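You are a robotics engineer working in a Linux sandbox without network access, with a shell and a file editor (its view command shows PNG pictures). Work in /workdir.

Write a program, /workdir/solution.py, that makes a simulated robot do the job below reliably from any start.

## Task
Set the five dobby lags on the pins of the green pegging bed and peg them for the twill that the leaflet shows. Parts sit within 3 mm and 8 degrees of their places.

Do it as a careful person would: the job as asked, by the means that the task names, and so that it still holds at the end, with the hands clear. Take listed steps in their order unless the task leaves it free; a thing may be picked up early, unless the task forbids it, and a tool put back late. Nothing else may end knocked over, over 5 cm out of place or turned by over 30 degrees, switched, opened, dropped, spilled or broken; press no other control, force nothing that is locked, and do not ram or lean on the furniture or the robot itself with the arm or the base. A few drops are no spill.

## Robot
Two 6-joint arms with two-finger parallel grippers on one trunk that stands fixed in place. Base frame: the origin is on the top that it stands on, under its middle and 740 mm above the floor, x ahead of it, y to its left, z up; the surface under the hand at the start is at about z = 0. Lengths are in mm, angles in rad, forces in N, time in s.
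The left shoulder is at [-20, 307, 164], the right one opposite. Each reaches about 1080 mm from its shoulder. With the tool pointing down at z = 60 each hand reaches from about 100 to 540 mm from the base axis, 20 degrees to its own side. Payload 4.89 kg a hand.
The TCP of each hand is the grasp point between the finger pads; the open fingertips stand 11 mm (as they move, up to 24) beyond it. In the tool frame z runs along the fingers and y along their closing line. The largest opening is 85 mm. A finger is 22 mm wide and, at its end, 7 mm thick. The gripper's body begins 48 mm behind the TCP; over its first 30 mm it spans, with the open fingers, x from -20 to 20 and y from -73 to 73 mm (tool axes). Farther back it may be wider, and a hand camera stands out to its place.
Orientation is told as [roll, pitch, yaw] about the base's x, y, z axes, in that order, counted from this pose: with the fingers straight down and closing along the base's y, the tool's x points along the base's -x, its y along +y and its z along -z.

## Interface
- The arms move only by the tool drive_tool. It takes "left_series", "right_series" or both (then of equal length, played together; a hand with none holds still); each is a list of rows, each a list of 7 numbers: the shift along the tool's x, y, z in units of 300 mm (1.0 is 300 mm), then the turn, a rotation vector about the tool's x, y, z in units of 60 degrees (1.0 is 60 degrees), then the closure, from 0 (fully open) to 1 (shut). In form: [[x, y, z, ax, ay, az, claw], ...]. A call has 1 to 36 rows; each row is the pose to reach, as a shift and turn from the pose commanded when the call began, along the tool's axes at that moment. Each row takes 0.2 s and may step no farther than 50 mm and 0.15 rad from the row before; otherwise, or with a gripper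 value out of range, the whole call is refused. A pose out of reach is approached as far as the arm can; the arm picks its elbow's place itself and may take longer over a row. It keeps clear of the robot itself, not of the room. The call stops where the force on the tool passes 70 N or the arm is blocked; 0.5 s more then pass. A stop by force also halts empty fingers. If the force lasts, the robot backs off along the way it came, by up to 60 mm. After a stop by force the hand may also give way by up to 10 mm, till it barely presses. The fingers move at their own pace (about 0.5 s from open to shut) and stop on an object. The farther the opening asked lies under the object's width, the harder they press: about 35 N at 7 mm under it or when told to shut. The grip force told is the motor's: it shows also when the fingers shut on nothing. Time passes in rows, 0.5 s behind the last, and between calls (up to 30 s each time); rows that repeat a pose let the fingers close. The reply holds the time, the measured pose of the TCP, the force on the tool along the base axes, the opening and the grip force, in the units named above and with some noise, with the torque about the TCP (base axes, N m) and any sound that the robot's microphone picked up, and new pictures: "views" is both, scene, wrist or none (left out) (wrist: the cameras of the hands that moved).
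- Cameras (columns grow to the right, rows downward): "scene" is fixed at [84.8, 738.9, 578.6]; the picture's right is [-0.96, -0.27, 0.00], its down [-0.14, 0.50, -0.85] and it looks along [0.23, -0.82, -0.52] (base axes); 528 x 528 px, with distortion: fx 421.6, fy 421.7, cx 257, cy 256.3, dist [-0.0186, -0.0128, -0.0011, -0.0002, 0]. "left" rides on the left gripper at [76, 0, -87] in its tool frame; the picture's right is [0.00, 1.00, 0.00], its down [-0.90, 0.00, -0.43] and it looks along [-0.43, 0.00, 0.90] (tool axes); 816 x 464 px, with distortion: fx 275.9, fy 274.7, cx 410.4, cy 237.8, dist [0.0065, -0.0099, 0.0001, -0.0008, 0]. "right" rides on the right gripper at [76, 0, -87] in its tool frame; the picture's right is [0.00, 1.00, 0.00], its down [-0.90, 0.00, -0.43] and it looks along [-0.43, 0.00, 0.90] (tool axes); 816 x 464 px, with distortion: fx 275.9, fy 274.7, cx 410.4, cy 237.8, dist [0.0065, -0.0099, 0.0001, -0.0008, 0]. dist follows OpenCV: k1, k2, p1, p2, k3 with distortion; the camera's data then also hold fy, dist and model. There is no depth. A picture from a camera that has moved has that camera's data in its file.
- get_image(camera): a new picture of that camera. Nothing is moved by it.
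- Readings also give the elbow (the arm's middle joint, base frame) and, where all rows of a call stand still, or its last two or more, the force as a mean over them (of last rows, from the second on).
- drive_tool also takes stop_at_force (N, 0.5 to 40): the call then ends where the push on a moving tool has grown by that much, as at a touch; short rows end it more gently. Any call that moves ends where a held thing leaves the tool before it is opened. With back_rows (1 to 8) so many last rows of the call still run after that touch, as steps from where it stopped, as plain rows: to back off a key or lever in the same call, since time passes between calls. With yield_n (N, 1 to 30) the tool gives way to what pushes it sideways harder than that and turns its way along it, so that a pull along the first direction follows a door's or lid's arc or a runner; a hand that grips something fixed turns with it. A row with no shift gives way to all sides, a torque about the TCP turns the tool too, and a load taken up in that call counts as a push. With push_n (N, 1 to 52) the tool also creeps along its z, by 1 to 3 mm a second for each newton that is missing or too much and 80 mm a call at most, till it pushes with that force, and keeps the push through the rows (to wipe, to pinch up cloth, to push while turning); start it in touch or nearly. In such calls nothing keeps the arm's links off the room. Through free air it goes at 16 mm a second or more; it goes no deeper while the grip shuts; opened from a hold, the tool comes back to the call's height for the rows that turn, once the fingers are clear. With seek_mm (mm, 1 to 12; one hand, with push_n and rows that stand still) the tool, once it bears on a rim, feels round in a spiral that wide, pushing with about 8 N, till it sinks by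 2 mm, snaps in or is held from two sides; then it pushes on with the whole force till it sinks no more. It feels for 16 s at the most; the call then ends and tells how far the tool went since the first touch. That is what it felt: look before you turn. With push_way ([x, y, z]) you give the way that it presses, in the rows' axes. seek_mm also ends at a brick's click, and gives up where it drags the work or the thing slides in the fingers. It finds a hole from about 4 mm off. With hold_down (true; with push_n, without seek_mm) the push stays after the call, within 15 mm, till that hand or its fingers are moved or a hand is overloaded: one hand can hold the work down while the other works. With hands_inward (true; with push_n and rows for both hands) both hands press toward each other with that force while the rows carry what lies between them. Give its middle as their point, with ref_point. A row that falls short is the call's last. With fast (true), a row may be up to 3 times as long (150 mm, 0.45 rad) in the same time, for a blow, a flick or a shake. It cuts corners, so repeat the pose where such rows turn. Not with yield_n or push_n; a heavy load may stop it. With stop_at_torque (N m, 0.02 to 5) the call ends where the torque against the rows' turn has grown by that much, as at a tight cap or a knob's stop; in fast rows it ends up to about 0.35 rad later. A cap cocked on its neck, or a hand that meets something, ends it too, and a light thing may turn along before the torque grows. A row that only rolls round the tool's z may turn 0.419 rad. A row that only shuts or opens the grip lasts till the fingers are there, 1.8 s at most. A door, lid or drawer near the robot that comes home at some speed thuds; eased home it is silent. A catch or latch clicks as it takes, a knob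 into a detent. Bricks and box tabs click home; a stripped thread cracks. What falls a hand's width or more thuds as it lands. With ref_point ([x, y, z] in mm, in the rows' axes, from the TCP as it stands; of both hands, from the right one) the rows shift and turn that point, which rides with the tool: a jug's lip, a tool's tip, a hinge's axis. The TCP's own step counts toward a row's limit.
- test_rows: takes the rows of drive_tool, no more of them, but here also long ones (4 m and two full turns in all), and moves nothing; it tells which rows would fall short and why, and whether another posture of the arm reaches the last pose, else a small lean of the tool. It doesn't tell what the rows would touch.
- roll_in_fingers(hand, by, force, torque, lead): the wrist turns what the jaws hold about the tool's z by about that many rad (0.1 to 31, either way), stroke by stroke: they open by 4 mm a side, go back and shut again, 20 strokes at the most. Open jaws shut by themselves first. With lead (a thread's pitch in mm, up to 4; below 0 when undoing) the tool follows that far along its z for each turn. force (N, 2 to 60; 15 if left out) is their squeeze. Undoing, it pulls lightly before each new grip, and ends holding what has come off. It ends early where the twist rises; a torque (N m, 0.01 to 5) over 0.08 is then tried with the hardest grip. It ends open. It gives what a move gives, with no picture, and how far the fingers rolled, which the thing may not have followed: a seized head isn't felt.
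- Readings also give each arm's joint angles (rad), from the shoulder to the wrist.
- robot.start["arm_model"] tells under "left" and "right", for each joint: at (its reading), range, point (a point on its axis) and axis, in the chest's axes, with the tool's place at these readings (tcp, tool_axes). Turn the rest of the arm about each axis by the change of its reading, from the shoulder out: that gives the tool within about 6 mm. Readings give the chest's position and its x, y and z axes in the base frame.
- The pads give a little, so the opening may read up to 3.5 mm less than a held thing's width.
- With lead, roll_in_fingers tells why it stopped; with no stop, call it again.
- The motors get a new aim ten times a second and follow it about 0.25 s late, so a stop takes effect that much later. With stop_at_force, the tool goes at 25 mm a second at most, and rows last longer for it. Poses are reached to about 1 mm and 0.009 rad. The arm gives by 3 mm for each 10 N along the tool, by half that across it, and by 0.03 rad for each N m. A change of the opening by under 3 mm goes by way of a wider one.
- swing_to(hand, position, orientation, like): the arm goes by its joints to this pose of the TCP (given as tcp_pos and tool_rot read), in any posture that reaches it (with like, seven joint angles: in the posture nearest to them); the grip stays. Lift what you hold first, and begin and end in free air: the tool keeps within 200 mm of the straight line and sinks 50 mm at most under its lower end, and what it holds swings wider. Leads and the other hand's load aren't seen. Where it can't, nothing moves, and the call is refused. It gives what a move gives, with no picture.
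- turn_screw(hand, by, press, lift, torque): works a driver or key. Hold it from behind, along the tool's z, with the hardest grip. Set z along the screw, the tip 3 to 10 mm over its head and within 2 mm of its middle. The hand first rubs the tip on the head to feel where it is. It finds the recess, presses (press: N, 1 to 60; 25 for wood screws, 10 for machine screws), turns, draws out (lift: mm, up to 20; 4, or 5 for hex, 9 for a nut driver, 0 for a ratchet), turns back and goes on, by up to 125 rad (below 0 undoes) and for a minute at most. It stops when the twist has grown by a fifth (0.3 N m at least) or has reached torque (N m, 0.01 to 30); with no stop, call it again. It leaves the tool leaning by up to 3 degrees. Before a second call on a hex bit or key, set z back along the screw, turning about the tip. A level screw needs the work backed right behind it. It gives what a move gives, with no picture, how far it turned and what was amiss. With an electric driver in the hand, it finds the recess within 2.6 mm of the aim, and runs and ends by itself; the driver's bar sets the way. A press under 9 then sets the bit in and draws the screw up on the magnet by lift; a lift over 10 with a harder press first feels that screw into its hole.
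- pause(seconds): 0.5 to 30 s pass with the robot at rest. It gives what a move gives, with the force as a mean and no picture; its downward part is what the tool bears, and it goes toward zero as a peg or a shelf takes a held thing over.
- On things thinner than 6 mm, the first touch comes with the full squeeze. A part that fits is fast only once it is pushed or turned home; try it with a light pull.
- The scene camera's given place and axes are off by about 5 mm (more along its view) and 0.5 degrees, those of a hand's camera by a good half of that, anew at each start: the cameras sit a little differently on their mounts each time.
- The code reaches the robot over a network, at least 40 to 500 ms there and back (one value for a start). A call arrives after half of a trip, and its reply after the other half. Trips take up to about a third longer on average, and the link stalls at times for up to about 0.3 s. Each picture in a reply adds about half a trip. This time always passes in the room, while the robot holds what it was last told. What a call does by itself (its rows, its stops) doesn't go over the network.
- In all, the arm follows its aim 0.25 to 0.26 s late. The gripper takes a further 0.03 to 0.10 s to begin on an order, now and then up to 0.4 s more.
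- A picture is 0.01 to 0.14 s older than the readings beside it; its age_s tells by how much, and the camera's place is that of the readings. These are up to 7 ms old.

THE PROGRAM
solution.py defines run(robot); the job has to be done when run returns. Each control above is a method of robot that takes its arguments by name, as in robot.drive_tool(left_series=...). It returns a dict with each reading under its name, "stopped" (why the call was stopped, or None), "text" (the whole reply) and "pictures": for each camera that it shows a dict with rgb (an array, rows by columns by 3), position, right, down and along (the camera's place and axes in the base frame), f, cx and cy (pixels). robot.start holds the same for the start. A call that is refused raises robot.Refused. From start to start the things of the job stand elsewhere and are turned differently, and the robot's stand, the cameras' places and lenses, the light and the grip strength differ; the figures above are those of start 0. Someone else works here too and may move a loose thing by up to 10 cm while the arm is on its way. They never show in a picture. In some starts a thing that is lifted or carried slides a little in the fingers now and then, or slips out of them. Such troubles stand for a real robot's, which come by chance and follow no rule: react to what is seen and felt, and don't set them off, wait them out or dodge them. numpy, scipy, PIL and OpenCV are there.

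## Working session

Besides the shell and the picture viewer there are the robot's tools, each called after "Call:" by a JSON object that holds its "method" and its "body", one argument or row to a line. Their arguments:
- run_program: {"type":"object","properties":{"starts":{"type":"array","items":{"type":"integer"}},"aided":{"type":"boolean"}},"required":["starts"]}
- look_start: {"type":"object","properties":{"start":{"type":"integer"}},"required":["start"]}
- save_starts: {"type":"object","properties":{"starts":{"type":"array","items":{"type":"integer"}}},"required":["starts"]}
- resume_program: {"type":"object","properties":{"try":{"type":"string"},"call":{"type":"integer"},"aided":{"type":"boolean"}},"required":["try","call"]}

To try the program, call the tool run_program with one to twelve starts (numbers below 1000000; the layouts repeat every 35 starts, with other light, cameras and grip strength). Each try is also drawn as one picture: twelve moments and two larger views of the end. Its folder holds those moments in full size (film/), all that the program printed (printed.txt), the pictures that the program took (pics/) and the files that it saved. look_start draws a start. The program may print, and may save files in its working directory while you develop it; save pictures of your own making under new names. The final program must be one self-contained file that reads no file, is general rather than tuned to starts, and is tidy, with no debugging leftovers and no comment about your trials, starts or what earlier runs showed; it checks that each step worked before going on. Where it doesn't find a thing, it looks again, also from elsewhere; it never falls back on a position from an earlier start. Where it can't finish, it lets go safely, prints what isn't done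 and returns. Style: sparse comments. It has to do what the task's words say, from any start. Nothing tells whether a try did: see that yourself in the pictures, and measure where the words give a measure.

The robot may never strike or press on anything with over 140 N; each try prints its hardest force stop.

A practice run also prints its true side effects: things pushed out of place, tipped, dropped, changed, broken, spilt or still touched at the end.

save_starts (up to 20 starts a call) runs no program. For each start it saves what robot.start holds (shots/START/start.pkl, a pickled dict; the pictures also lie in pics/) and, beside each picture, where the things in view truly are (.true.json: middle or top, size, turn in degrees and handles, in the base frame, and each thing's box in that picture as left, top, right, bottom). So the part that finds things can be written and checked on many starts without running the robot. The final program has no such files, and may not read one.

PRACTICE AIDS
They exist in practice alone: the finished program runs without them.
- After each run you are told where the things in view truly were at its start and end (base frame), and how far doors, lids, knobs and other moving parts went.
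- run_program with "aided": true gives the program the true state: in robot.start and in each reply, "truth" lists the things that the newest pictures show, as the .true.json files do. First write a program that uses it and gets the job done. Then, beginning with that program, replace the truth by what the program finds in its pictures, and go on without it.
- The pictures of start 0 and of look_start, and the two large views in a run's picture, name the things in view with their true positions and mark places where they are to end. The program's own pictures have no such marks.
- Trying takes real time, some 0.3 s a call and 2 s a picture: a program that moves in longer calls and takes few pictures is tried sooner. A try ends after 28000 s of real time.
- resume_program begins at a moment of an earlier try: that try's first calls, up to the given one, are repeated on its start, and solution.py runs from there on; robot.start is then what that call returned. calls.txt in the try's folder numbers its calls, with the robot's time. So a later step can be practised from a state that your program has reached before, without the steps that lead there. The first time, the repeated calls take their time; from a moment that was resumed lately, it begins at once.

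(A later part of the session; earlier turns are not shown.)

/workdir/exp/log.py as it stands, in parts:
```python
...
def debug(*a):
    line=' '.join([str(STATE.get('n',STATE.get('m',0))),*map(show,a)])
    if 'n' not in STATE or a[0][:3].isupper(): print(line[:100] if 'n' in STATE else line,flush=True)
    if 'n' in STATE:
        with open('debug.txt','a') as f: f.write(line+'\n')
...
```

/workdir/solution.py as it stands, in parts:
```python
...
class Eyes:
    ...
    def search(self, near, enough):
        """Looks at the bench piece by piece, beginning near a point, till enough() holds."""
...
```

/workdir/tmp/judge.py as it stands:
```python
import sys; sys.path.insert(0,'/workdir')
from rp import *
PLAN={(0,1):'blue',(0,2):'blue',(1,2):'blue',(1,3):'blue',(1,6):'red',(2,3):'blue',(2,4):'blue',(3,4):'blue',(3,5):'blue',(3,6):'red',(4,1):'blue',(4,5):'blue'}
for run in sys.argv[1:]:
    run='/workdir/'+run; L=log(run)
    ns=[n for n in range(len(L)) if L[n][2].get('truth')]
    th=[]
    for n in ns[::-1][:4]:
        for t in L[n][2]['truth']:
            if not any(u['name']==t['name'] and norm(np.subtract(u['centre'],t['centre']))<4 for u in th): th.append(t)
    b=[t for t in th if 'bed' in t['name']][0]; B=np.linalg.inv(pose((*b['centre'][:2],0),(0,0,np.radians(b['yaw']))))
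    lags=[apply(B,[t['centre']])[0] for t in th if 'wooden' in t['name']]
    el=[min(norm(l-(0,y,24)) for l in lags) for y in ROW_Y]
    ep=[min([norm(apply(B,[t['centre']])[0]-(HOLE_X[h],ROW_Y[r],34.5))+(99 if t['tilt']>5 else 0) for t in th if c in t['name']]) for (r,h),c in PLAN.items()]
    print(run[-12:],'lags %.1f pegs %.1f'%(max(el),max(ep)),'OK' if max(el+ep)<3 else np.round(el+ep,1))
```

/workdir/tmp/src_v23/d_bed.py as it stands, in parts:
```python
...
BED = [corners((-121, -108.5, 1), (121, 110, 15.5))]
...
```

```bash
cd /workdir && sed -n 1140,1700p solution.py
```

```text
        return self.matches(self.at(T)) and overlap(views, T, PEG[:1], colour) > 0.75

    def tipping_roll(self):
        return 0

    def at_rest(self, floor):
        return self.at(frame((*self.T[:2, 3], floor + HEAD_RADIUS), -Z, self.axis * (1, 1, 0) + 1e-6 * X))


# ---------------------------------------------------------------- motion

FLOOR = 62  # all that lies or stands on the bench is lower than this
PARKS = [(angle, (470, 380), (400, 340), (340, 340)) for angle in (22, 8, -6, -19, -30, 45, 70)] + [
    (angle, (360, 480), (340, 420), (320, 340)) for angle in (22, -6, -30, -50, 45, 70)]


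def other_hand(hand):
    return HANDS[hand == "left"]


def half_space(axis, at):
    """Everything beyond the plane where axis . point = at."""
    return Solid(frame(axis * at, np.roll(axis, 1), axis), (-4000, -4000, 0), (4000, 4000, 4000))


def back_wall(x):
    """The wall behind the bench, with its shelf and the slanting struts under that."""
    slant = unit((0.64, 0, 0.77))
    return [half_space(X, x), Solid(pose(), (x - 230, -4000, 720), (x, 4000, 2000)),
            half_space(slant, slant @ (x, 0, 590))]


def room_solids(leaflet, side_wall=None):
    """The leaflet with its stand, the wall to the right and the wall behind."""
    if leaflet is None:
        return [Solid(pose(), (380, -700, 0), (900, 700, 280)), half_space(-Y, 500), *back_wall(625)]
    half = SHEET_WIDTH / 2
    return [Solid(leaflet @ SHEET, (-half, -20, -90), (half, SHEET_HEIGHT, 0)),
            Solid(leaflet, (80, -half, 0), (200, half, 130)),
            half_space(-Y, max(500, 600 - leaflet[1, 3]) if side_wall is None else -side_wall),
            *back_wall(leaflet[0, 3] + 195)]


def straight(A, B, step=42):
    """Poses from A (left out) to B along a line."""
    length, angle = apart(A, B)
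    share = np.linspace(0, 1, int(max(length / step, angle / 0.12)) + 2)[1:, None]
    T = np.tile(A, (len(share), 1, 1))
    turn = Rotation.from_matrix(A[:3, :3].T @ B[:3, :3]).as_rotvec()
    T[:, :3, :3] = A[:3, :3] @ Rotation.from_rotvec(share * turn).as_matrix()
    return shifted(T, share * (B - A)[:3, 3])


def above(T, load=None):
    """The tool's poses lifted to the height of free travel: upward, or backward from under a foot's rim."""
    points = apply(T, gripper_points(20, 16))
    low = points[..., 2].min(-1)
    if load is not None:
        low = np.minimum(low, apply(T, load.core)[..., 2].min(-1) - load.radius)
    tips = apply(T, corners((-11, -25, TIP), (11, 25, TIP))) * (1, 1, 0) + 50 * Z
    under = (gap_to_feet(tips).min(-1) < 12) & (T[..., 2, 2] < -0.4)
    up = np.where(under[..., None], -T[..., :3, 2], Z - T[..., 2:3, 1] * T[..., :3, 1])
    return shifted(T, up * (np.maximum(FLOOR + 4 - low, 0) / up[..., 2])[..., None])


class Arm:
    """One arm: its commanded pose, its grip, and paths that keep clear of the room."""

    def __init__(self, bot, hand):
        self.bot, self.hand = bot, hand
        self.aim = self.pose
        self.claw = 0.0
        self.load = None
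        self.failures = []

    @property
    def pose(self):
        return measured_pose(self.bot.reply, self.hand)

    @property
    def opening(self):
        return self.bot.reply[self.hand + "_opening"]

    @property
    def force(self):
        return np.array(self.bot.reply[self.hand + "_contact_force"])

    @property
    def joints(self):
        return joints(self.bot.reply, self.hand)

    @property
    def links(self):
        return forward(self.hand, self.joints)[1:]

    @property
    def other(self):
        return self.bot.arms[other_hand(self.hand)]

    def gaps(self, q, opening=85, load=None, other=None):
        """Room to spare at the joint angles q, to all there is; the last column is the hand's to the floor.

        The load's pose is given in the tool frame. Of several postures of the other arm the best counts.
        """
        T, a, b = forward(self.hand, q)
        i, j, gap = SELF_GAPS
        own = segment_distance(a[:, i], b[:, i], a[:, j], b[:, j]) - RADII[i] - RADII[j] - gap
        trunk = segment_distance(a[:, 2:, None], b[:, 2:, None], *TRUNK[:2]) - RADII[2:, None] - TRUNK[2] - 6
        share = np.linspace(0, 1, 7)[:, None]
        points = [(a[:, 3:9, None] * share + b[:, 3:9, None] * (1 - share)).reshape(len(q), -1, 3),
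                  apply(T, gripper_points(10 * round(opening / 10), 16))]
        radii = [np.repeat(RADII[3:9] + 8, 7), np.zeros(points[1].shape[1])]
        own, trunk = own.min(1), np.minimum(trunk.min((1, 2)), gap_to_feet(points[1]).min(1) - 8)
        across = np.full((len(q), 1), 99.0) if other is None else link_gap((a[:, None], b[:, None]), other) - 38
        if load is not None:
            points.append(apply(T, load.core[0] * share + load.core[1] * (1 - share)))
            radii.append(np.full(7, load.radius))
            c, d = points[2][:, :1], points[2][:, -1:]
            own = np.minimum(own, (segment_distance(a[:, :7], b[:, :7], c, d) - RADII[:7] - load.radius).min(1))
            posts = np.c_[segment_distance(c, d, POSTS, POSTS + 100 * Z) - POST_RADII,
                          segment_distance(c, d, *TRUNK[:2]) - 25]
            trunk = np.minimum(trunk, posts.min(1) - load.radius)
            if other is not None:
                across = np.minimum(across, (segment_distance(c[:, None], d[:, None], *other) - RADII).min(-1)
                                    - load.radius - 10)
        points, radii = np.concatenate(points, 1), np.concatenate(radii)
        solids = [(s.distance(points) - radii).min(1) - 10 for s in self.bot.room]
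        heights = points[..., 2] - radii - FLOOR
        return np.stack([own, trunk, *solids, across.max(1), heights[:, :42].min(1) + 15, heights[:, 42:].min(1)], 1)

    def spare(self, poses, opening=85, load=None, other=None, low=False):
        """The least room to spare at each pose; low poses may lie under the floor of free travel."""
        q = inverse(self.hand, poses)
        ok = ~np.isnan(q).any(1)
        result = np.full(len(poses), -999.0)
        if ok.any():
            result[ok] = self.gaps(q[ok], opening, load)[:, :-1 if low else None].min(1)
        ok = result > 0
        if other is not None and ok.any():
            result[ok] = self.gaps(q[ok], opening, load, other)[:, :-1 if low else None].min(1)
        return result

    def effort(self, poses, start=None):
        change = inverse(self.hand, poses) - (self.joints if start is None else start)
        return np.nan_to_num(np.abs(change) @ (1.5, 1, 1, 1, 1.5, 0.5), nan=99)

    def dislike(self, poses):
        """A cost for being near poses at which something went wrong."""
        return sum(ramp(length, 60, 30) * (0.7 + 2.5 * ramp(angle, 0.7, 0.25))
                   for length, angle in (apart(poses, T) for T in self.failures))

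    def leg(self, A, B, by_joints):
        """Twice as many poses from A to B as rows are needed, turning as the joints would."""
        qa, qb = inverse(self.hand, np.array([A, B]), slack=0.06)
        if np.isnan(qa + qb).any():
            return None

        def poses(n):
            share = np.linspace(0, 1, n + 1)[:, None]
            T = forward(self.hand, qa + share * (qb - qa))[0]
            if not by_joints:
                T[:, :3, 3] = A[:3, 3] + share * (B - A)[:3, 3]
            return T

        trial = poses(16)
        lengths, angles = apart(trial[1:], trial[:-1])
        return poses(2 * int(16 * max(lengths.max() / 44, angles.max() / 0.122) + 1))

    def route(self, goal, other, start=None):
        """Rows from the commanded pose to the goal, or None."""
        start = self.aim if start is None else start
        opening = max(self.opening, 85 * (1 - self.claw))
        ends = inverse(self.hand, np.array([start, goal]), slack=0.06)
        if np.isnan(ends).any():
            return None
        first, last = self.gaps(ends, opening, self.load, other)
        if last[:-1].min() < -1.5:
            return None
        least = np.minimum(0, np.minimum(first, last) - 1)

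        def clear(A, B):
            for by_joints in (False, True):
                T = self.leg(A, B, by_joints)
                if T is None:
                    return None
                q = inverse(self.hand, T, slack=0.06)
                if np.abs(np.diff(q, axis=0)).max() < 0.3 and (
                        self.gaps(q, opening, self.load, other) >= least).all():
                    return T[2::2]
            return None

        def through(*stops):
            legs = []
            for A, B in zip((start,) + stops, stops + (goal,)):
                legs.append(clear(A, B))
                if legs[-1] is None:
                    return None
            return np.concatenate(legs)

        def ways():
            yield ()
            for z in (170, 260, 380):
                high = [shifted(T, Z * max(z - T[2, 3], 0)) for T in (start, goal)]
                yield from ((high[0],), (high[1],), tuple(high))
            random = np.random.default_rng(0)
            for k in range(150):
                hub = ends.mean(0) + random.normal(size=6) * (0.4, 0.25, 0.3, 0.3, 0.2, 0.6)
                hub = forward(self.hand, np.clip(hub, JOINT_LOW, JOINT_HIGH))[0]
                if self.spare(hub[None], opening, self.load, other)[0] > 0:
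                    yield (hub,) if k % 2 else (shifted(start, 90 * Z), hub, shifted(goal, 90 * Z))

        return next((rows for rows in (through(*stops) for stops in ways()) if rows is not None), None)

    def parks(self):
        """Poses to wait at, the best first: in each direction the first that there is room for."""
        poses = np.array([pose(shoulder(self.hand) * (1, 1, 0), (0, 0, SIDE[self.hand] * np.radians(angle)))
                          @ tool_pose((reach, 0, z)) for angle, *rings in PARKS for reach, z in rings])
        ok = ((self.spare(poses) > 0) & (self.dislike(poses) < 2)).reshape(len(PARKS), -1)
        return poses[(ok & (ok.cumsum(1) == 1)).ravel()]

    def parked_links(self):
        return forward(self.hand, inverse(self.hand, self.parks()))[1:]

    def go_to_park(self, goal):
        if apart(goal, self.aim)[0] > 10:
            rows = self.route(goal, self.other.links)
            if rows is None:
                return False
            self.drive(rows)
        if self.bot.reply["stopped"] and apart(goal, self.pose)[0] > 10:
            self.failures.append(goal)
        return apart(goal, self.pose)[0] < 15

    def park(self):
        return any(self.go_to_park(goal) for goal in self.parks())

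    def travel(self, goal, then=(), look=False):
        """Goes to the goal through free air; the other arm makes way for that and for the poses in then."""
        needed = forward(self.hand, inverse(self.hand, np.array([goal, *then]), slack=0.06))[1:]

        def way(other):
            return self.route(goal, other) if (link_gap(needed, other) > 37).all() else None

        rows = way(self.other.links)
        for retreat in (False, True):
            if rows is None and (not retreat or self.park()):
                for park in self.other.parks():
                    found = way(forward(self.other.hand, inverse(self.other.hand, park))[1:])
                    if found is not None and self.other.go_to_park(park):
                        rows = found
                        break
        view = None if rows is None else self.drive(rows, look=look)
        if apart(self.pose, goal)[0] > 10 or apart(self.pose, goal)[1] > 0.05 or (look and view is None):
            self.failures.append(goal)
            raise Trouble(f"the {self.hand} hand did not get to its goal")
        return view

    def drive(self, poses, look=False, **options):
        """Runs through the poses, one a row; gives the picture at their end if asked."""
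        poses = np.concatenate([poses] + [poses[-1:]] * look)
        while len(poses):
            steps = np.linalg.inv(self.aim) @ poses[:36]
            turns = Rotation.from_matrix(steps[:, :3, :3]).as_rotvec()
            n = next((k for k, turn in enumerate(turns) if norm(turn) > 2), len(steps))
            rows = np.c_[steps[:n, :3, 3] / 300, turns[:n] / (np.pi / 3), np.full(n, self.claw)].tolist()
            if look and n == len(poses):
                options["views"] = "wrist"
            self.bot.reply = self.bot.robot.drive_tool(**{self.hand + "_series": rows}, **options)
            if not self.follow(poses[n - 1], options):
                return None
            poses = poses[n:]
        return self.bot.view(self.hand, self.bot.reply) if look else None

    def follow(self, target, options):
        """Keeps track of the commanded pose, which the measured one shows only in steps."""
        stopped, pose_now = self.bot.reply["stopped"], self.pose
        pressed = norm(self.force) > 3
        way = (target - self.aim)[:3, 3]
        length, angle = apart(target, pose_now)
        if stopped and "stop_at_force" in options and norm(way) > 1:
            gone = (pose_now[:3, 3] - 0.3 * self.force * pressed - self.aim[:3, 3]) @ unit(way)
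            self.aim = shifted(target, unit(way) * (min(gone, norm(way)) - norm(way)))
        elif stopped or "push_n" in options or (not pressed and (length > 9 or angle > 0.045)):
            self.aim = pose_now
            return False
        else:
            gain = np.repeat([min(0.25 + norm(way) / 800, 0.6), 0.2], 3) * (not pressed)
            self.aim = target @ nudge(gain * difference(target, pose_now))
        return not stopped

    def slide(self, goal, step=42, **options):
        return self.drive(straight(self.aim, goal, step), **options)

    def feel(self, goal, force, step=4):
        """Goes toward the goal till something is in the way; tells how far short of it the hand stays."""
        way = unit((goal - self.aim)[:3, 3])
        self.slide(goal, step, stop_at_force=force)
        return (goal - self.pose)[:3, 3] @ way

    def settle(self, goal):
        for _ in range(3):
            length, angle = apart(self.pose, goal)
            if length > 0.8 or angle > 0.006:
                self.aim = self.aim @ nudge(0.7 * difference(self.aim, self.pose))
                self.drive(goal[None])

    def rise(self, look=False):
        """Lifts the hand and its load to the height of free travel."""
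        return self.slide(above(self.aim, self.load), 12, look=look)

    def grip(self, opening):
        self.claw = 1 - opening / 85
        self.drive(self.aim[None])


class Bot:
    def __init__(self, robot):
        self.robot, self.reply = robot, robot.start
        self.cameras = {name: Camera() for name in HANDS + ("scene",)}
        self.room = room_solids(None)
        self.arms = {hand: Arm(self, hand) for hand in HANDS}

    def view(self, name, reply=None):
        if reply is None:
            reply = dict(self.reply, pictures=self.robot.get_image(camera=name)["pictures"])
        return View(name, reply, self.cameras[name])


# ---------------------------------------------------------------- what is where

@dataclass(eq=False)
class Place:
    """Where a part belongs, in the bed's frame."""
    kind: type
    colour: str
    at: tuple
    name: str
    filled: bool = False


class Bench:
    """What is known of the things on the bench."""

    def __init__(self):
        self.area = self.bed = self.rack = self.board = None
        self.places = [Place(Lag, "wood", (0, y, LAG_TOP), f"lag {row + 1}") for row, y in enumerate(ROW_Y)]
        self.loose = []

    def seat(self, place):
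        return place.kind(place.colour, self.bed @ pose(place.at))

    def seated(self, kind=Part):
        return [self.seat(p) for p in self.places if p.filled and issubclass(p.kind, kind)]

    def is_done(self):
        return all(place.filled for place in self.places)

    def next_places(self):
        """Those to be filled next: pegs wait till all lags are set."""
        waiting = [p for p in self.places if not p.filled]
        return [p for p in waiting if p.kind is waiting[0].kind]

    def blocks(self, part, place):
        seat = self.seat(place)
        return segment_distance(*seat.core, *part.core) < seat.radius + part.radius + 8

    def in_the_way(self, part):
        return any(self.blocks(part, place) for place in self.next_places())

    def open_places(self, part):
        """Those that the part can go to now."""
        return [place for place in self.next_places() if place.colour == part.colour
                and not any(self.blocks(other, place) for other in self.loose if other is not part)]

    def solids(self, without=None):
        """All that a hand may meet low down; flat tops are set a little low, as they may be skimmed."""
        solids = [Solid(self.bed, (-122, -110, -9), (122, 110, BED_TOP - 1.5))]
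        solids += [Solid(self.bed @ pose(pin), (0, 0, 0), (0, 0, 11), 3.5) for pin in PINS]
        if self.board is not None:
            solids.append(Solid(self.board, (-121, -136, -9), (121, 136, PLATE - 1.5)))
        if self.rack is not None:
            solids.append(Solid(self.rack, (-95, -125, -33), (95, 125, PLATE - RACK_TOP - 1.5)))
            solids += [Solid(self.rack, (-80, y - 11, -33), (80, y + 11, -0.5)) for y in RACK_HOLES[:4, 1]]
        return solids + [part.solid() for part in self.seated() + self.loose if part is not without]

    def floor(self, points):
        """The height of the bench, or of the board where that lies."""
        return 0 * points[..., 2] if self.board is None else PLATE * within(self.board, points, (120, 135))

    def shows_seated(self, place, views):
        for view in views:
            view.hide([self.seat(p).pieces[0] for p in self.places if p.filled and p.kind is Peg and p is not place])
        return self.seat(place).sits(views)

    def enter(self, part):
        """Lists a part that was seen, instead of what was known there."""
        same = [p for p in self.loose if p.meets(part)]
        part.tries = max(p.tries for p in same + [part])
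        self.loose = [p for p in self.loose if p not in same]
        for place in self.places:
            if self.seat(place).matches(part) or (place.filled and self.seat(place).meets(part)):
                place.filled = True
                return
        self.loose.append(part)

    def notice(self, views, area, kinds=(Lag, Peg)):
        """Renews the list of loose parts from what the views show of the area; gives the parts seen."""
        def shown(part):
            return area.holds(part.middle) and sum(
                v.sample(v.free(area.leaflet), part.middle) > 0.99 for v in views) > 1

        found = find_lags(views, area, self.bed, self.seated(Lag)) if Lag in kinds else []
        found += find_pegs(views, area, self.seated(Peg)) if Peg in kinds else []
        found = [part for part in found if shown(part) or not nearest(self.loose, part, 30)]
        self.loose = [p for p in self.loose if not (isinstance(p, kinds) and shown(p) and p.cover(views) < 0.3)]
        for part in found:
            self.enter(part)
        return found


def nearest(parts, part, reach):
    near = [p for p in parts if p.colour == part.colour and norm(p.middle - part.middle) < reach]
    return min(near, key=lambda p: norm(p.middle - part.middle), default=None)


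# ---------------------------------------------------------------- choosing grasps

@dataclass
class Stop:
    """A pose at which an arm takes a part or lets it go."""
    cost: float
    arm: Arm
    T: np.ndarray
    opening: float
    width: float
    place: Place = None


def clearance(points, solids):
    """The least distance of each set of points from the solids and the bench, up to 5 mm."""
    result = np.minimum(points[..., 2].min(1) + 1.5, 5)
    owner, column = np.nonzero(points[..., 2] < 80)
    points = points[owner, column]
    low, high = points.min(0, initial=9999) - 5, points.max(0, initial=-9999) + 5
    for solid in solids:
        if (solid.centre + solid.extent > low).all() and (solid.centre - solid.extent < high).all():
            near = np.flatnonzero(np.abs(points[:, 0] - solid.centre[0]) < solid.extent[0] + 5)
            near = near[(np.abs(points[near, 1:] - solid.centre[1:]) < solid.extent[1:] + 5).all(1)]
            np.minimum.at(result, owner[near], solid.distance(points[near]))
    return result


@lru_cache(None)
def swept_points(opening, width):
    """Points on the gripper as it is open and as it holds a part."""
    fingers = [skin(*box, 4) for box in gripper_boxes(width)[:8]]
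    return np.vstack([gripper_points(opening, 4), *fingers])


def stops(arm, poses, costs, opening, width, solids, load=None, start=None, extra=np.zeros((0, 3)), places=None):
    """Yields the poses at which the arm has room to work, the cheapest first."""
    points = np.vstack([swept_points(opening, width), extra])
    effort = arm.effort(poses, start)
    costs = costs + 0.1 * effort + arm.dislike(above(poses)) + np.maximum(-SIDE[arm.hand] * poses[:, 1, 3], 0) / 400
    order = [k for k in np.argsort(costs) if effort[k] < 99]
    ready, other = [], arm.other.parked_links()
    for first in range(0, len(order), 24):
        chunk = np.array(order[first:first + 24])
        while ready and ready[0][0] <= costs[chunk[0]]:
            yield heapq.heappop(ready)[2]
        spare = np.minimum(arm.spare(poses[chunk], opening, load, other, low=True),
                           arm.spare(above(poses[chunk], load), opening, load, other))
        chunk, spare = chunk[spare > 0], spare[spare > 0]
        for k, gap, clear in zip(chunk, spare, clearance(apply(poses[chunk], points), solids) if len(chunk) else []):
            if clear > 0.2:
                cost = costs[k] + 1.5 * max(2.5 - clear, 0) + 0.3 * (5 - clear) + 0.4 * max(3 - gap, 0)
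                heapq.heappush(ready, (cost, k, Stop(cost, arm, poses[k], opening, width, places and places[k])))
    yield from (stop for _, _, stop in sorted(ready))


def way_in(bench, arm, held, places, solids, start=None):
    """The best pose at which to let a held part into one of the places, or None."""
    short = max(held.ledge + 0.7 - tip_height(np.linalg.inv(held.T)), 0)
    if not places or short > 5:
        return None
    places, spins = zip(*product(places, held.spins))
    poses = np.array([bench.bed @ pose(np.add(p.at, short * Z), (0, 0, spin)) for p, spin in zip(places, spins)])
    costs = np.full(len(poses), 0.25 * short)
    return next(stops(arm, poses @ np.linalg.inv(held.T), costs, held.width + 5, held.width, solids, held, start,
                      places=places), None)


def ways_aside(bench, arm, held, width, solids, start=None):
    """Yields poses at which to lay a held part down in an open spot."""
    x, y, yaw = combinations(np.arange(190, bench.area.high[0] - 240, 50), np.arange(-500, 501, 50),
                             np.arange(12) * np.pi / 6)
    spots = np.c_[x, y, bench.floor(np.c_[x, y, 0 * x])]
    room = np.min([s.distance(spots + 9 * Z) for s in solids if s.centre[2] + s.extent[2] > PLATE], 0)
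    turns = tool_turns(0 * yaw + np.clip(held.level_lean(), -0.6, 0.6), yaw, held.tipping_roll())
    low = apply(turns[0], np.vstack([swept_points(width + 8, width), *held.pieces]))[:, 2].min()
    poses = shifted(turns, spots + (0.5 - low) * Z - apply(turns, [held.middle])[:, 0] * (1, 1, 0))
    margin = np.vstack([held.core[0] * t + held.core[1] * (1 - t) + 22 * np.outer([1, -1], way) @ turns[0, :3, :3]
                        for t in np.linspace(0, 1, 20) for way in (X, Y)])
    costs = (140 - np.minimum(room, 140)) / 25 + norm(spots - (330, 0, 0)) / 300
    return stops(arm, poses[room > 35], costs[room > 35], width + 8, width, solids, held, start, margin)


def best_grasp(part, arms, solids, onward, suits=lambda poses, width: np.full(len(poses), True)):
    """The cheapest grasp together with what onward(arm, held part, width, joints) makes of it, or None."""
    lists = [stops(arm, poses[ok], costs[ok] + extra, width + margin, width, solids)
             for poses, costs, width in part.grasps() for ok in [suits(poses, width)] if ok.any()
             for arm in arms for margin, extra in ((18, 0), (8, 1), (4.5, 2.5))]
    best, total, known = None, np.inf, {}
    for grasp in heapq.merge(*lists, key=lambda stop: stop.cost):
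        held = part.seen_from(grasp.T).gripped()
        key = (grasp.arm, tuple(np.round(held.core.ravel())))
        if grasp.cost + 0.5 > total or len(known) > (40 if best is None else 12):
            break
        if key not in known:
            known[key] = then = onward(grasp.arm, held, grasp.width, inverse(grasp.arm.hand, grasp.T))
            if then is not None and grasp.cost + then.cost < total:
                best, total = replace(grasp, place=then.place), grasp.cost + then.cost
    return best


def direct_grasp(bench, part, arms, solids):
    """A grasp with which the part can be put straight into a place."""
    def suits(poses, width):
        central = norm(apply(poses, [TIP * Z])[:, 0] - part.middle) < 90
        return (width == part.width) & central & (poses[:, :3, 2] @ part.T[:3, 2] < -0.55)

    places = bench.open_places(part)
    return best_grasp(part, arms, solids, lambda arm, held, width, start: way_in(
        bench, arm, held, places, solids, start), suits) if places else None


def choose_grasp(bench, part, arms, solids):
    """A direct grasp if there is one, else one with which to lay the part where it is easier to take."""
    def suits(poses, width):
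        return np.abs([part.seen_from(T).level_lean() for T in poses]) < 1.05

    def aside(arm, held, width, start):
        return next(ways_aside(bench, arm, held, width, solids, start), None)

    return direct_grasp(bench, part, arms, solids) or best_grasp(part, arms, solids, aside, suits)


def choose_spot(bench, arm, width, arms):
    """Where to lay the held part down, if it may be so that it can be taken on from there."""
    solids = bench.solids()
    spots = list(islice(ways_aside(bench, arm, arm.load, width, solids), 30))
    for spot in spots:
        part = arm.load.at(spot.T @ arm.load.T)
        part = part.at_rest(bench.floor(part.middle))
        if not bench.open_places(part) or direct_grasp(bench, part, arms, solids):
            return spot
    return spots[0] if spots else None


def choose_push(bench, part, arms, solids):
    """Where to set the fingers and how far to move them, to push the part to where it can be taken; or None.
```

```bash
cd /workdir && sed -n 1700,2170p solution.py
```

```text
    """Where to set the fingers and how far to move them, to push the part to where it can be taken; or None.

    The fingers push shut, or astride a lag with one of them in the gap beside it.
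    """
    points = np.vstack([np.vstack(part.pieces), part.middle])
    ways = [sign * unit(axis * (1, 1, 0)) for axis in (part.axis, bench.bed[:3, 0]) for sign in (1, -1)]
    for length, way in product((45, 70, 100, 135, 170, 210, 250), ways):
        steps = np.outer(np.linspace(0, length, length // 8), way)
        if norm(way) < 0.5 or clearance(points + steps[:, None], solids).min() < -2:
            continue
        behind = part.middle + way * (((points - part.middle) @ way).min() - 15) - 2 * Z
        options = []
        for arm, (opening, sides) in product(arms, ((0, both_ways(2, 4)), (29, (18, 20, 22, -18, -20, -22)))):
            side, flip = combinations(sides, (0, np.pi))
            turns = tool_turns(0 * side, heading(way) + flip)
            for stop in stops(arm, shifted(turns, behind + side[:, None] * turns[:, :3, 1]), 0 * side, opening,
                              opening, solids):
                path = shifted(np.tile(stop.T, (len(steps), 1, 1)), steps)
                clear = clearance(apply(path, gripper_points(opening, 4)), solids).min()
                reached = arm.spare(np.vstack([path, above(path)]), opening, None, arm.other.parked_links(), low=True)
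                if clear > 0.2 and reached.min() > 0:
                    options.append(replace(stop, cost=stop.cost - clear))
        moved = part.at(shifted(part.T, steps[-1] - 4 * way))
        if clearance(np.vstack(moved.pieces)[None] - 3 * Z, solids)[0] > 0:
            moved = moved.at_rest(bench.floor(moved.middle))
        if options and choose_grasp(bench, moved, arms, solids):
            return min(options, key=lambda stop: stop.cost), steps[-1]
    return None


# ---------------------------------------------------------------- looking round

SURVEY = [(470, 400, 280, 0.15), (370, 380, 250, 0.45), (270, 130, 250, 0.45), (430, 110, 270, 0.1)]
STRIP_VIEWS = [(0, (40, 0, 80)), (0.45, (20, 0, 70)), (0, (50, 30, 140)),
               (-0.35, (60, 0, 90)), (0, (40, -30, 80)), (0.45, (20, 0, 70))]
WIDE = [(30, -80, 210), (30, 80, 210)]
ALL_ROUND = np.arange(12) * np.pi / 6
CAMERA = np.array([76.0, 0, -87])


class Eyes:
    """Takes the hand cameras to where they see what is needed."""

    def __init__(self, bot, bench):
        self.bot, self.bench = bot, bench
        self.random = np.random.default_rng(1)

    def first_of(self, arm, poses):
        """A view from the first of the poses that the arm gets to, as a list of one or none."""
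        for goal in poses[arm.spare(poses, load=arm.load) > 0][:3]:
            with suppress(Trouble):
                return [arm.travel(goal, look=True)]
        return []

    def hidden(self, poses, target):
        eyes = apply(poses, [CAMERA])
        behind = (segment_distance(eyes, target, POSTS, POSTS + np.outer((164, 164, 100), Z)) < (68, 68, 50)).any(1)
        share = np.linspace(0.1, 1, 10)[:, None]
        return behind | (self.bot.room[0].distance(eyes * share + target * (1 - share)) < 0).any(1)

    def look_at(self, target, spots, yaws=ALL_ROUND, arms=None, whim=0.0):
        """Views in which the target lies at each of the spots of the tool frame."""
        lean, yaw, scale = combinations(both_ways(0.3, 0.55), yaws, (1, 1.5, 2.2))
        turns = tool_turns(lean, yaw) @ pose((0, 0, TIP))
        poses = np.stack([shifted(turns, target - apply(turns, np.outer(scale, spot)[:, None])[:, 0])
                          for spot in spots], 1)
        flat, options = poses.reshape(-1, 4, 4), []
        for arm in arms or self.bot.arms.values():
            spare = arm.spare(flat, load=arm.load).reshape(len(yaw), -1).min(1)
            each = 5 * self.hidden(flat, target) + arm.dislike(flat) + 0.06 * arm.effort(flat)
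            costs = (each.reshape(len(yaw), -1).sum(1) + 2.5 * np.abs(lean) + 4 * (scale - 1)
                     + whim * self.random.random(len(yaw)))
            options += [(costs[k], arm, poses[k]) for k in np.flatnonzero(spare > 0)]
        options = ((arm, poses) for _, arm, poses in sorted(options, key=lambda option: option[0])
                   if arm.spare(poses, load=arm.load, other=arm.other.parked_links()).min() > 0)
        for arm, poses in islice(options, 4):
            with suppress(Trouble):
                poses = poses[np.argsort(arm.effort(poses))]
                return [arm.travel(T, poses, look=True) for T in poses]
        raise Trouble("no view of it can be had")

    def find_leaflet(self):
        views = [self.bot.view(name, self.bot.robot.start) for name in self.bot.cameras]
        for attempt in range(3):
            leaflet, score = find_leaflet(views)
            if score > 0.45:
                return leaflet
            for hand, arm in self.bot.arms.items():
                views += self.first_of(arm, np.array([
                    tool_pose((x, SIDE[hand] * (90 + 70 * attempt), 420), (0, -0.1, 0)) for x in (350, 300, 400)]))
                arm.park()
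            views.append(self.bot.view("scene"))
        raise Trouble("the leaflet was not found")

    def survey(self, shift):
        views = []
        for hand in HANDS[::-1]:
            arm = self.bot.arms[hand]
            for x, y, z, lean in SURVEY:
                views += self.first_of(arm, np.array([
                    tool_pose((x + dx - shift, SIDE[hand] * (y - dy), z + shift), (0, lean, 0))
                    for dy in range(0, 161, 40) for dx in both_ways(30)]))
            arm.park()
        return views

    def strip_views(self, bed):
        views = []
        for arm in self.bot.arms.values():
            for k, (lean, spot) in enumerate(STRIP_VIEWS):
                yaws, leans = combinations(k - 2.5 + np.array(both_ways(0.2, 0.4)), (lean, lean / 2, 0))
                turns = tool_turns(leans, yaws) @ pose((0, 0, TIP))
                views += self.first_of(arm, shifted(turns, apply(bed, STRIP[0]).mean(0) - apply(turns, [spot])[:, 0]))
            arm.park()
        return views

    def read_plan(self, leaflet):
        for x, y, z in ((-70, -100, 170), (-70, -100, 200), (-100, -70, 190), (-50, -120, 230), (-120, -110, 160)):
            for arm in self.bot.arms.values():
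                for view in self.first_of(arm, (leaflet @ tool_pose((x, y, z), (0, -0.7, 0)))[None]):
                    plan = read_plan(view, leaflet)
                    if plan:
                        return plan
        raise Trouble("the leaflet could not be read")

    def get_bearings(self):
        """Finds the fixed things, the errors of the cameras, the loose parts and the plan."""
        bot, bench = self.bot, self.bench
        leaflet = self.find_leaflet()
        bot.room = room_solids(leaflet)
        for shift, enough in ((0, 0.87), (40, 0.8), (80, 0.5)):
            for camera in bot.cameras.values():
                camera.error = np.eye(4)
            views = self.survey(shift)
            balance(views, bed_area(leaflet))
            bed = find_bed(views, bed_area(leaflet))
            if bed is not None:
                bench.bed, fits = calibrate(self.strip_views(bed) + views, bed)
                if fits > enough:
                    break
        else:
            raise Trouble("the bed was not found")
        leaflet = find_leaflet(views, leaflet)[0]
        bot.room = room_solids(leaflet, find_side_wall(views, leaflet))
        bench.area = bed_area(leaflet)
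        bench.rack = find_rack(views, bench.area)
        bench.board = find_board(views, bench.area, bench.rack)
        bench.places += [Place(Peg, colour, (HOLE_X[hole], ROW_Y[row], LAG_TOP),
                               f"the {colour} peg in hole {hole} of lag {row + 1}")
                         for (row, hole), colour in self.read_plan(leaflet).items()]
        bench.notice(views, bench.area)

    def look_round(self, point, whim=0.0):
        point = np.r_[point[:2], 15]
        views = self.look_at(point, WIDE, whim=whim)
        self.bench.notice(views, self.bench.area.around(point, 230))

    def search(self, near, enough):
        """Looks at the bench piece by piece, beginning near a point, till enough() holds."""
        area = self.bench.area
        points = area.grid(170, 15).reshape(-1, 3) + np.r_[self.random.uniform(30, 110, 2), 0]
        for point in sorted(points[area.holds(points)], key=lambda point: norm(point - near)):
            if not enough() and all(solid.distance(point) > 0 for solid in self.bot.room):
                with suppress(Trouble):
                    self.look_round(point, whim=2)

    def inspect(self, part):
        """The part as close views show it, with its neighbours."""
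        bench = self.bench
        views = self.look_at(part.middle, part.spots, part.look_yaws(), whim=min(part.tries - 1, 2) * 1.5)
        if bench.rack is not None:
            rack, fits = fit_rack(views, bench.rack, (4, 3))
            bench.rack = rack if fits > 0.6 else bench.rack
        bench.loose.remove(part)
        if isinstance(part, Peg):
            seen = nearest(bench.notice(views, bench.area.around(part.middle, 75), (Peg,)), part, 25)
        else:
            fits, T = fit_lag(views, part.T)
            seen = part.at(T) if fits > 0.7 else None
        if seen is None:
            raise Trouble("it is no longer there")
        seen.tries = part.tries
        bench.enter(seen)
        return seen

    def verify(self, place, views):
        """Counts the place as filled only if the views, or else closer ones, show its part sitting there."""
        part = self.bench.seat(place)
        place.filled = self.bench.shows_seated(place, views)
        if not place.filled:
            place.filled = self.bench.shows_seated(place, self.look_at(part.middle, part.spots, part.look_yaws()))

    def bed_marks(self, views):
        """Marks that tell where the bed is: its strip, and the open holes of the lags on it."""
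        filled = [p.at for p in self.bench.places if p.filled]
        centres = [(x, y, LAG_TOP - 1.3) for x, y in product(HOLE_X[1:-1], ROW_Y)
                   if (0, y, LAG_TOP) in filled and (x, y, LAG_TOP) not in filled]
        return lambda T, reach: [marks for v in views for marks in (
            edges(v, T, STRIP, "brass", reach, 8), holes(v, T, np.reshape(centres, (-1, 3)), reach))]

    def bed_bars(self):
        """The strip and the lags on the bed, whose ends tell where it is lengthwise."""
        return STRIP + [LAG[0] + p.at for p in self.bench.places if p.filled and p.kind is Lag]

    def bed_is_still(self, view):
        bed = self.bench.bed
        if sum(marks.sought for marks in self.bed_marks([view])(bed, 3)) < 16:
            return True
        seen, fits = refine(bed, self.bed_marks([view]), (5, 3, 2), (2, 2, 0, 0, 0, 0.01))
        return (fits > 0.25 and same_bed(bed, seen)
                and best_shift([view], seen, self.bed_bars(), "brass", both_ways(14, 28, 56), 0.003) == 0)

    def find_bed_again(self, arm=None):
        """Looks for the bed anew, with the given arm if that holds something; gives the views."""
        def fitted(T):
            return refine(T, self.bed_marks(views), (8, 5, 3, 2), (5, 5, 0, 0, 0, 0.03))

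        bench, bars = self.bench, self.bed_bars()
        for whim in (0, 3, 3):
            views = self.look_at(bench.bed[:3, 3], WIDE, arms=arm and [arm], whim=whim)
            for view in views if arm else ():
                view.hide(arm.load.at(view.tool @ arm.load.T).pieces)
            old = fitted(bench.bed)[0]
            guesses = (old, old @ pose((best_shift(views, old, bars, "brass", range(-98, 99, 7)), 0, 0)),
                       find_bed(views, bench.area.around(old[:3, 3], 330), heading(old[:, 0]), 0.63))
            beds = [T for T, fits in (fitted(T) for T in guesses if T is not None) if fits > 0.5]
            if beds:
                bed = max(beds, key=lambda T: overlap(views, T, bars, "brass"))
                bench.bed = bench.bed if same_bed(bench.bed, bed) else bed
                return views
        raise Trouble("the bed was not found again")

    def review_bed(self):
        """Looks the bed over: where it is, whether all that was set still sits, and what else lies there."""
        bench = self.bench
        views = self.find_bed_again()
        for place in bench.places:
            if place.filled:
                self.verify(place, views)
        if not bench.is_done():
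            bench.notice(views, bench.area.around(bench.bed[:3, 3], 230))


# ---------------------------------------------------------------- the work

class Job:
    def __init__(self, robot):
        self.bot, self.bench = Bot(robot), Bench()
        self.eyes = Eyes(self.bot, self.bench)
        self.arms = list(self.bot.arms.values())
        self.last_seen = np.array([350.0, 0, 0])
        self.bed_in_doubt = False

    def take(self, part, grasp):
        arm = grasp.arm
        arm.claw = 1 - grasp.opening / 85
        view = arm.travel(above(grasp.T), [grasp.T], look=True)
        seen = part.refit([view], (6, 3, 2), np.r_[2 - 1.5 * np.abs(part.T[2, :3]), 0, 0, 0])
        if view.sample(view.free(), part.middle) > 0.99 and (
                seen.cover([view]) < 0.45 or norm(seen.middle - part.middle) > 3):
            raise Trouble("it has moved")
        self.lower(arm, grasp.T)
        if arm.force[2] > 2.5:
            arm.slide(shifted(arm.pose, 0.8 * Z))
        arm.grip(0)
        if not 6 < arm.opening < grasp.width + 5:
            arm.failures.append(above(grasp.T))
            arm.grip(grasp.opening)
            raise Trouble("the fingers did not shut on it")
        self.bench.loose.remove(part)
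        arm.load = part.seen_from(arm.pose).gripped()
        if part.way_out().any():
            arm.feel(shifted(arm.aim, part.way_out() + 1.5 * Z), 8)

    def lower(self, arm, goal):
        arm.settle(above(goal))
        short = arm.feel(goal, 5)
        if short > 3:
            arm.failures.append(above(goal))
            raise Trouble("the fingers met something")

    def push(self, part):
        """Pushes a part that the fingers cannot get round; where it ends has to be seen."""
        plan = choose_push(self.bench, part, self.arms, self.bench.solids(without=part)) if part.tries > 2 else None
        if plan is None:
            raise Trouble("there is no room to take it")
        start, shift = plan
        start.arm.claw = 1 - start.opening / 85
        start.arm.travel(above(start.T), [start.T, shifted(start.T, shift)])
        self.lower(start.arm, start.T)
        short = start.arm.feel(shifted(start.T, shift), 12)
        start.arm.slide(shifted(start.arm.aim, -3 * unit(shift)))
        start.arm.rise()
        self.last_seen = part.middle + shift - short * unit(shift)
        self.eyes.look_round(self.last_seen)

    def holds_well(self, arm, view):
        """Whether it is known how the part lies in the fingers; follows a slide that can be measured."""
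        if arm.opening < 5:
            raise Trouble("it slipped from the fingers")
        if view is None:
            raise Trouble("it caught on something")
        before = arm.load.at(view.tool @ arm.load.T)
        seen = before.followed(view, [p for p in self.bench.seated() + self.bench.loose if p.colour == before.colour])
        if seen not in (before, None):
            arm.load = seen.seen_from(view.tool).gripped()
            arm.rise()
        view.hide(before.pieces)
        return seen is not None and abs(arm.opening - before.width) < 1.5

    def aim_at_place(self, arm):
        """Brings the held part over an open place, till neither it nor the bed is seen to shift."""
        bed_found = False
        for _ in range(5):
            load = arm.load
            stop = way_in(self.bench, arm, load, self.bench.open_places(load), self.bench.solids())
            if stop is None:
                break
            try:
                view = arm.travel(above(stop.T, load), [stop.T], look=True)
            except Trouble:
                if arm.opening < 5:
                    raise
                continue
            if not self.holds_well(arm, view):
                break
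            if not bed_found and not self.eyes.bed_is_still(view):
                self.eyes.find_bed_again(arm)
                bed_found = True
            elif arm.load is load:
                return stop
        return None

    def insert(self, arm, stop, seek):
        """Lowers the held part into its place; tells whether it went in."""
        depth = arm.load.depth
        near = shifted(stop.T, (depth + 4) * Z)
        if arm.feel(near, 5, step=5) < 2:
            arm.settle(near)
            arm.feel(shifted(stop.T, -2 * Z), 10, step=3)
        if seek and 7 < (arm.pose - stop.T)[2, 3] < depth + 3:
            arm.drive(np.array([arm.aim] * 3), push_n=12, seek_mm=5, push_way=(-arm.aim[2, :3]).tolist())
        return norm((arm.pose - stop.T)[:3, 3]) < 8 and arm.opening > 5

    def let_go(self, arm, opening):
        arm.slide(shifted(arm.aim, Z * max((arm.pose - arm.aim)[2, 3], 0)))
        arm.grip(opening)
        arm.load = None

    def check_seat(self, arm, place):
        """Lifts the hand off a part that it has set, and sees whether that sits."""
        self.last_seen = arm.pose[:3, 3]
        view = arm.rise(look=True)
        if view is not None:
            view.hide(self.bench.seat(place).pieces)
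        self.eyes.verify(place, [view] if view and self.eyes.bed_is_still(view) else self.eyes.find_bed_again())

    def set_in_place(self, arm):
        """Tells whether the held part was let go of in a place."""
        for attempt in range(3):
            stop = self.aim_at_place(arm)
            if stop is None:
                return False
            self.bed_in_doubt = True
            if self.insert(arm, stop, seek=attempt > 0):
                self.let_go(arm, stop.opening)
                self.check_seat(arm, stop.place)
                self.bed_in_doubt = not stop.place.filled
                return True
            arm.rise()
        return False

    def lay_aside(self, arm):
        stop = choose_spot(self.bench, arm, round(arm.opening), self.arms)
        if stop is None:
            raise Trouble("there is no spot to lay it down")
        arm.travel(above(stop.T, arm.load), [stop.T])
        arm.feel(shifted(stop.T, -2 * Z), 3, step=3)
        part = arm.load.at(arm.pose @ arm.load.T)
        self.let_go(arm, stop.opening)
        self.bench.loose.append(part.at_rest(self.bench.floor(part.middle)))
        self.last_seen = part.middle
        arm.rise()

    def bring(self, part):
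        """Takes the part a step toward its place."""
        self.last_seen = part.middle
        part = self.eyes.inspect(part)
        if part not in self.bench.loose or norm(part.middle - self.last_seen) > 20:
            return
        grasp = choose_grasp(self.bench, part, self.arms, self.bench.solids(without=part))
        if grasp is None:
            return self.push(part)
        arm = grasp.arm
        self.take(part, grasp)
        if not (self.holds_well(arm, arm.rise(look=True)) and grasp.place and self.set_in_place(arm)):
            self.lay_aside(arm)

    def free_hands(self):
        """Lays down what is held, and lifts the hands."""
        for arm in self.arms:
            for _ in range(3):
                if arm.load is not None and arm.opening > 5:
                    arm.rise()
                    with suppress(Trouble):
                        self.lay_aside(arm)
            if arm.load is not None:
                self.last_seen = arm.pose[:3, 3]
                if arm.opening > 5:
                    arm.feel(shifted(arm.aim, -Z * arm.aim[2, 3]), 3)
                self.let_go(arm, arm.opening + 8)
            arm.rise()

    def next_part(self):
        """First what lies in the way; then lags that no other lies on; then pegs, the standing ones first."""
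        bench = self.bench

        def order(part):
            covered = any(p.middle[2] > part.middle[2] + 3 and segment_distance(*p.core, *part.core) < 22
                          for p in bench.loose if isinstance(p, Lag))
            return (part.tries // 2, not bench.in_the_way(part), covered, part.T[2, 2] < 0.9,
                    -round(part.T[2, 3] / 6), norm(part.middle - self.last_seen))

        return min((p for p in bench.loose if p.tries < 8 and (bench.open_places(p) or bench.in_the_way(p))),
                   key=order, default=None)

    def work(self):
        self.eyes.get_bearings()
        vain_searches = 0
        for _ in range(80):
            try:
                if self.bed_in_doubt or self.bench.is_done():
                    self.bed_in_doubt, self.last_seen = False, self.bench.bed[:3, 3]
                    self.eyes.review_bed()
                    if self.bench.is_done():
                        return
                part = self.next_part()
                if part is not None:
                    part.tries += 1
                    self.bring(part)
                elif vain_searches < 2:
                    self.eyes.search(self.last_seen, self.next_part)
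                    vain_searches += self.next_part() is None
                else:
                    break
            except (Trouble, self.bot.robot.Refused) as trouble:
                self.free_hands()
                with suppress(Trouble):
                    self.eyes.look_round(self.last_seen)
        raise Trouble("not every part could be found, set and checked")


def run(robot):
    job = Job(robot)
    try:
        job.work()
    except (Trouble, robot.Refused) as trouble:
        print("Stopped:", trouble)
    with suppress(Trouble, robot.Refused):
        job.free_hands()
        for arm in job.arms:
            arm.park()
    missing = [place.name for place in job.bench.places if not place.filled]
    if not any(place.kind is Peg for place in job.bench.places):
        missing.append("the pegging")
    print("Not done: " + ", ".join(missing) if missing else "The lags are set and pegged.")
```

```bash
cd /workdir && cat > tmp/unused.py <<'E'
import ast,re,collections
s=open('solution.py').read(); t=ast.parse(s)
words=collections.Counter(re.findall(r'[A-Za-z_]\w*',s))
defs=set()
for n in ast.walk(t):
    if isinstance(n,(ast.FunctionDef,ast.ClassDef)): defs.add(n.name)
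    if isinstance(n,ast.Name) and isinstance(n.ctx,ast.Store): defs.add(n.id)
    if isinstance(n,ast.Attribute) and isinstance(n.ctx,ast.Store): defs.add(n.attr)
    if isinstance(n,(ast.Import,ast.ImportFrom)): defs|={a.asname or a.name for a in n.names}
print('once:',[d for d in defs if words[d]<2])
for f in ast.walk(t):
    if isinstance(f,ast.FunctionDef):
        st={n.id for n in ast.walk(f) if isinstance(n,ast.Name) and isinstance(n.ctx,ast.Store)}|{a.arg for a in f.args.args}|{n.name for n in ast.walk(f) if isinstance(n,ast.ExceptHandler) and n.name}
        ld={n.id for n in ast.walk(f) if isinstance(n,ast.Name) and isinstance(n.ctx,ast.Load)}
        u=st-ld-{'self','_'}
        if u: print(f.name,f.lineno,u)
print([i+1 for i,l in enumerate(s.splitlines()) if len(l)>120])
print([l for l in s.splitlines() if re.search(r'debug|truth|remember|logged|open\(|print\(|time\.|pickle|imwrite',l,re.I)])
print([l for l in s.splitlines() if '#' in l])
E
python3 tmp/unused.py; grep -n DEBUG src/*.py
```

```text
once: ['BED', 'run']
followed 1048 {'others'}
suits 1678 {'width'}
work 2125 {'trouble'}
[]
['        print("Stopped:", trouble)', '    print("Not done: " + ", ".join(missing) if missing else "The lags are set and pegged.")']
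['# ---------------------------------------------------------------- geometry', "# ---------------------------------------------------------------- the robot's shape", '# ---------------------------------------------------------------- pictures', '# ---------------------------------------------------------------- fitting shapes to pictures', '# ---------------------------------------------------------------- the leaflet', '# Its frame lies on the bench under the middle of its lower edge, with x pointing behind it.', '# ---------------------------------------------------------------- the bed', '# Its frame lies on the bench, with x along the lags and the numbered strip toward -y.', '# ---------------------------------------------------------------- lags', "# A lag's frame lies in the middle of its top face, with x along it.", '# ---------------------------------------------------------------- pegs', "# A peg's frame lies where head and shank meet, with z toward the head.", '# ---------------------------------------------------------------- the rack, the board and the side wall', "# The rack's frame lies in the middle of the top of its bars, with x along them.", '# ---------------------------------------------------------------- parts and how to hold them', '        # Any grip will do to move it to an open spot.', '        colour = "bluish" if self.colour == "blue" else self.colour  # the wood around dulls it', '# ---------------------------------------------------------------- motion', 'FLOOR = 62  # all that lies or stands on the bench is lower than this', '# ---------------------------------------------------------------- what is where', '# ---------------------------------------------------------------- choosing grasps', '# ----------------------------------------------------------------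 looking round', '# ---------------------------------------------------------------- the work']
src/f_parts.py:130:        debug("  pitch", fits, difference(self.T, T))  # DEBUG
src/f_parts.py:139:        debug("  sits", difference(self.T, seen.T), seen.cover(views))  # DEBUG
src/f_parts.py:213:        debug("  slide", (view.free() * bare).sum() / shape.sum(), (view.free() * stray).sum() / shape.sum())  # DEBUG
src/f_parts.py:219:        debug("  sits", difference(self.T, T)[:3], overlap(views, T, PEG[:1], colour))  # DEBUG
src/p_job.py:110:                debug("calibration", fits, bench.bed)  # DEBUG
src/p_job.py:124:        remember(leaflet, bot.room, bench)  # DEBUG
src/p_job.py:125:        debug("found", len(bench.loose), bench.rack, bench.board)  # DEBUG
src/p_job.py:158:        debug("inspect", seen.colour, seen.T, seen.cover(views))  # DEBUG
src/p_job.py:164:        debug("  check", place.name, truth_of(self.bot, part))  # DEBUG
src/p_job.py:168:            debug("  closer", place.filled)  # DEBUG
src/p_job.py:187:        debug("  bed", fits, difference(bed, seen))  # DEBUG
src/p_job.py:205:            debug("  bed again", *[difference(bench.bed, T) for T in beds])  # DEBUG
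src/p_job.py:235:        debug("take", arm.hand, grasp.cost, grasp.opening, grasp.width, grasp.T, grasp.place and grasp.place.name)  # DEBUG
src/p_job.py:239:        debug("  hover", seen.cover([view]), difference(part.T, seen.T)[:3])  # DEBUG
src/p_job.py:247:        debug("  shut", arm.opening, arm.force)  # DEBUG
src/p_job.py:255:            debug("OUT", part.way_out())  # DEBUG
src/p_job.py:261:        debug("  down", short, arm.force, difference(goal, arm.pose))  # DEBUG
src/p_job.py:272:        debug("PUSH", start.arm.hand, start.opening, start.T, shift)  # DEBUG
src/p_job.py:277:        debug("  pushed", short, start.arm.force)  # DEBUG
src/p_job.py:291:        debug("  load", arm.opening, seen and difference(before.T, seen.T)[[0, 2, 4]], truth_of(self.bot, before))  # DEBUG
src/p_job.py:327:            debug("  near", difference(near, arm.pose))  # DEBUG
src/p_job.py:329:        debug("  in", stop.place.name, stop.cost, (arm.pose - stop.T)[:3, 3], arm.force, self.bot.reply["stopped"])  # DEBUG
src/p_job.py:332:            debug("  seek", (arm.pose - stop.T)[:3, 3], arm.force, self.bot.reply["stopped"])  # DEBUG
src/p_job.py:367:        debug("aside", stop.T)  # DEBUG
src/p_job.py:433:                    debug("SEARCH")  # DEBUG
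src/p_job.py:439:                debug("TROUBLE", trouble, self.bot.reply["stopped"])  # DEBUG
src/p_job.py:447:    robot = logged(robot)  # DEBUG
```

```bash
cd /workdir && grep -n "^BED = " src/*.py && grep -n "BED\b" exp/log.py tmp/ends.py tmp/judge.py; python3 - <<'E'
import re
p='src/d_bed.py'; s=open(p).read(); s=re.sub(r'^BED = .*\n','',s,flags=re.M); open(p,'w').write(s)
p='src/p_job.py'; s=open(p).read()
s=s.replace('except (Trouble, self.bot.robot.Refused) as trouble:\n                debug("TROUBLE", trouble,','except (Trouble, self.bot.robot.Refused):\n                debug("TROUBLE", __import__("sys").exc_info()[1],')
open(p,'w').write(s)
E
python3 build.py final && python3 tmp/unused.py | head -5; python3 -c "import solution; print('ok')"; cp -r src tmp/src_v24; cp solution.py tmp/final_v24.py; cat tmp/ends.py
```

```text
src/d_bed.py:11:BED = [corners((-121, -108.5, 1), (121, 110, 15.5))]
once: ['run']
followed 1047 {'others'}
suits 1677 {'width'}
[]
['        print("Stopped:", trouble)', '    print("Not done: " + ", ".join(missing) if missing else "The lags are set and pegged.")']
ok
import sys,glob; sys.path.insert(0,'/workdir')
import cv2,numpy as np
ims=[]
for run in sys.argv[1:]:
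    ps=sorted(glob.glob(run+'/pics/*_left.png')+glob.glob(run+'/pics/*_right.png'),key=lambda p:int(p.split('/')[-1].split('_')[0]))
    best=None
    for p in ps[-8:]:
        im=cv2.imread(p); f=im.astype(int); blue=((f[...,0]-f[...,2])>50).astype(np.uint8)
        n=cv2.connectedComponentsWithStats(blue)[2]; n=((n[:,4]>60)&(n[:,4]<700)).sum()
        best=(p,im)
    im=best[1][:330,130:686].copy(); cv2.putText(im,run.split('/')[-1],(5,20),0,.6,(255,255,255),2); ims.append(im)
while len(ims)%3: ims.append(ims[0]*0)
cv2.imwrite('tmp/o.png',np.vstack([np.hstack(ims[i:i+3]) for i in range(0,len(ims),3)]))
```

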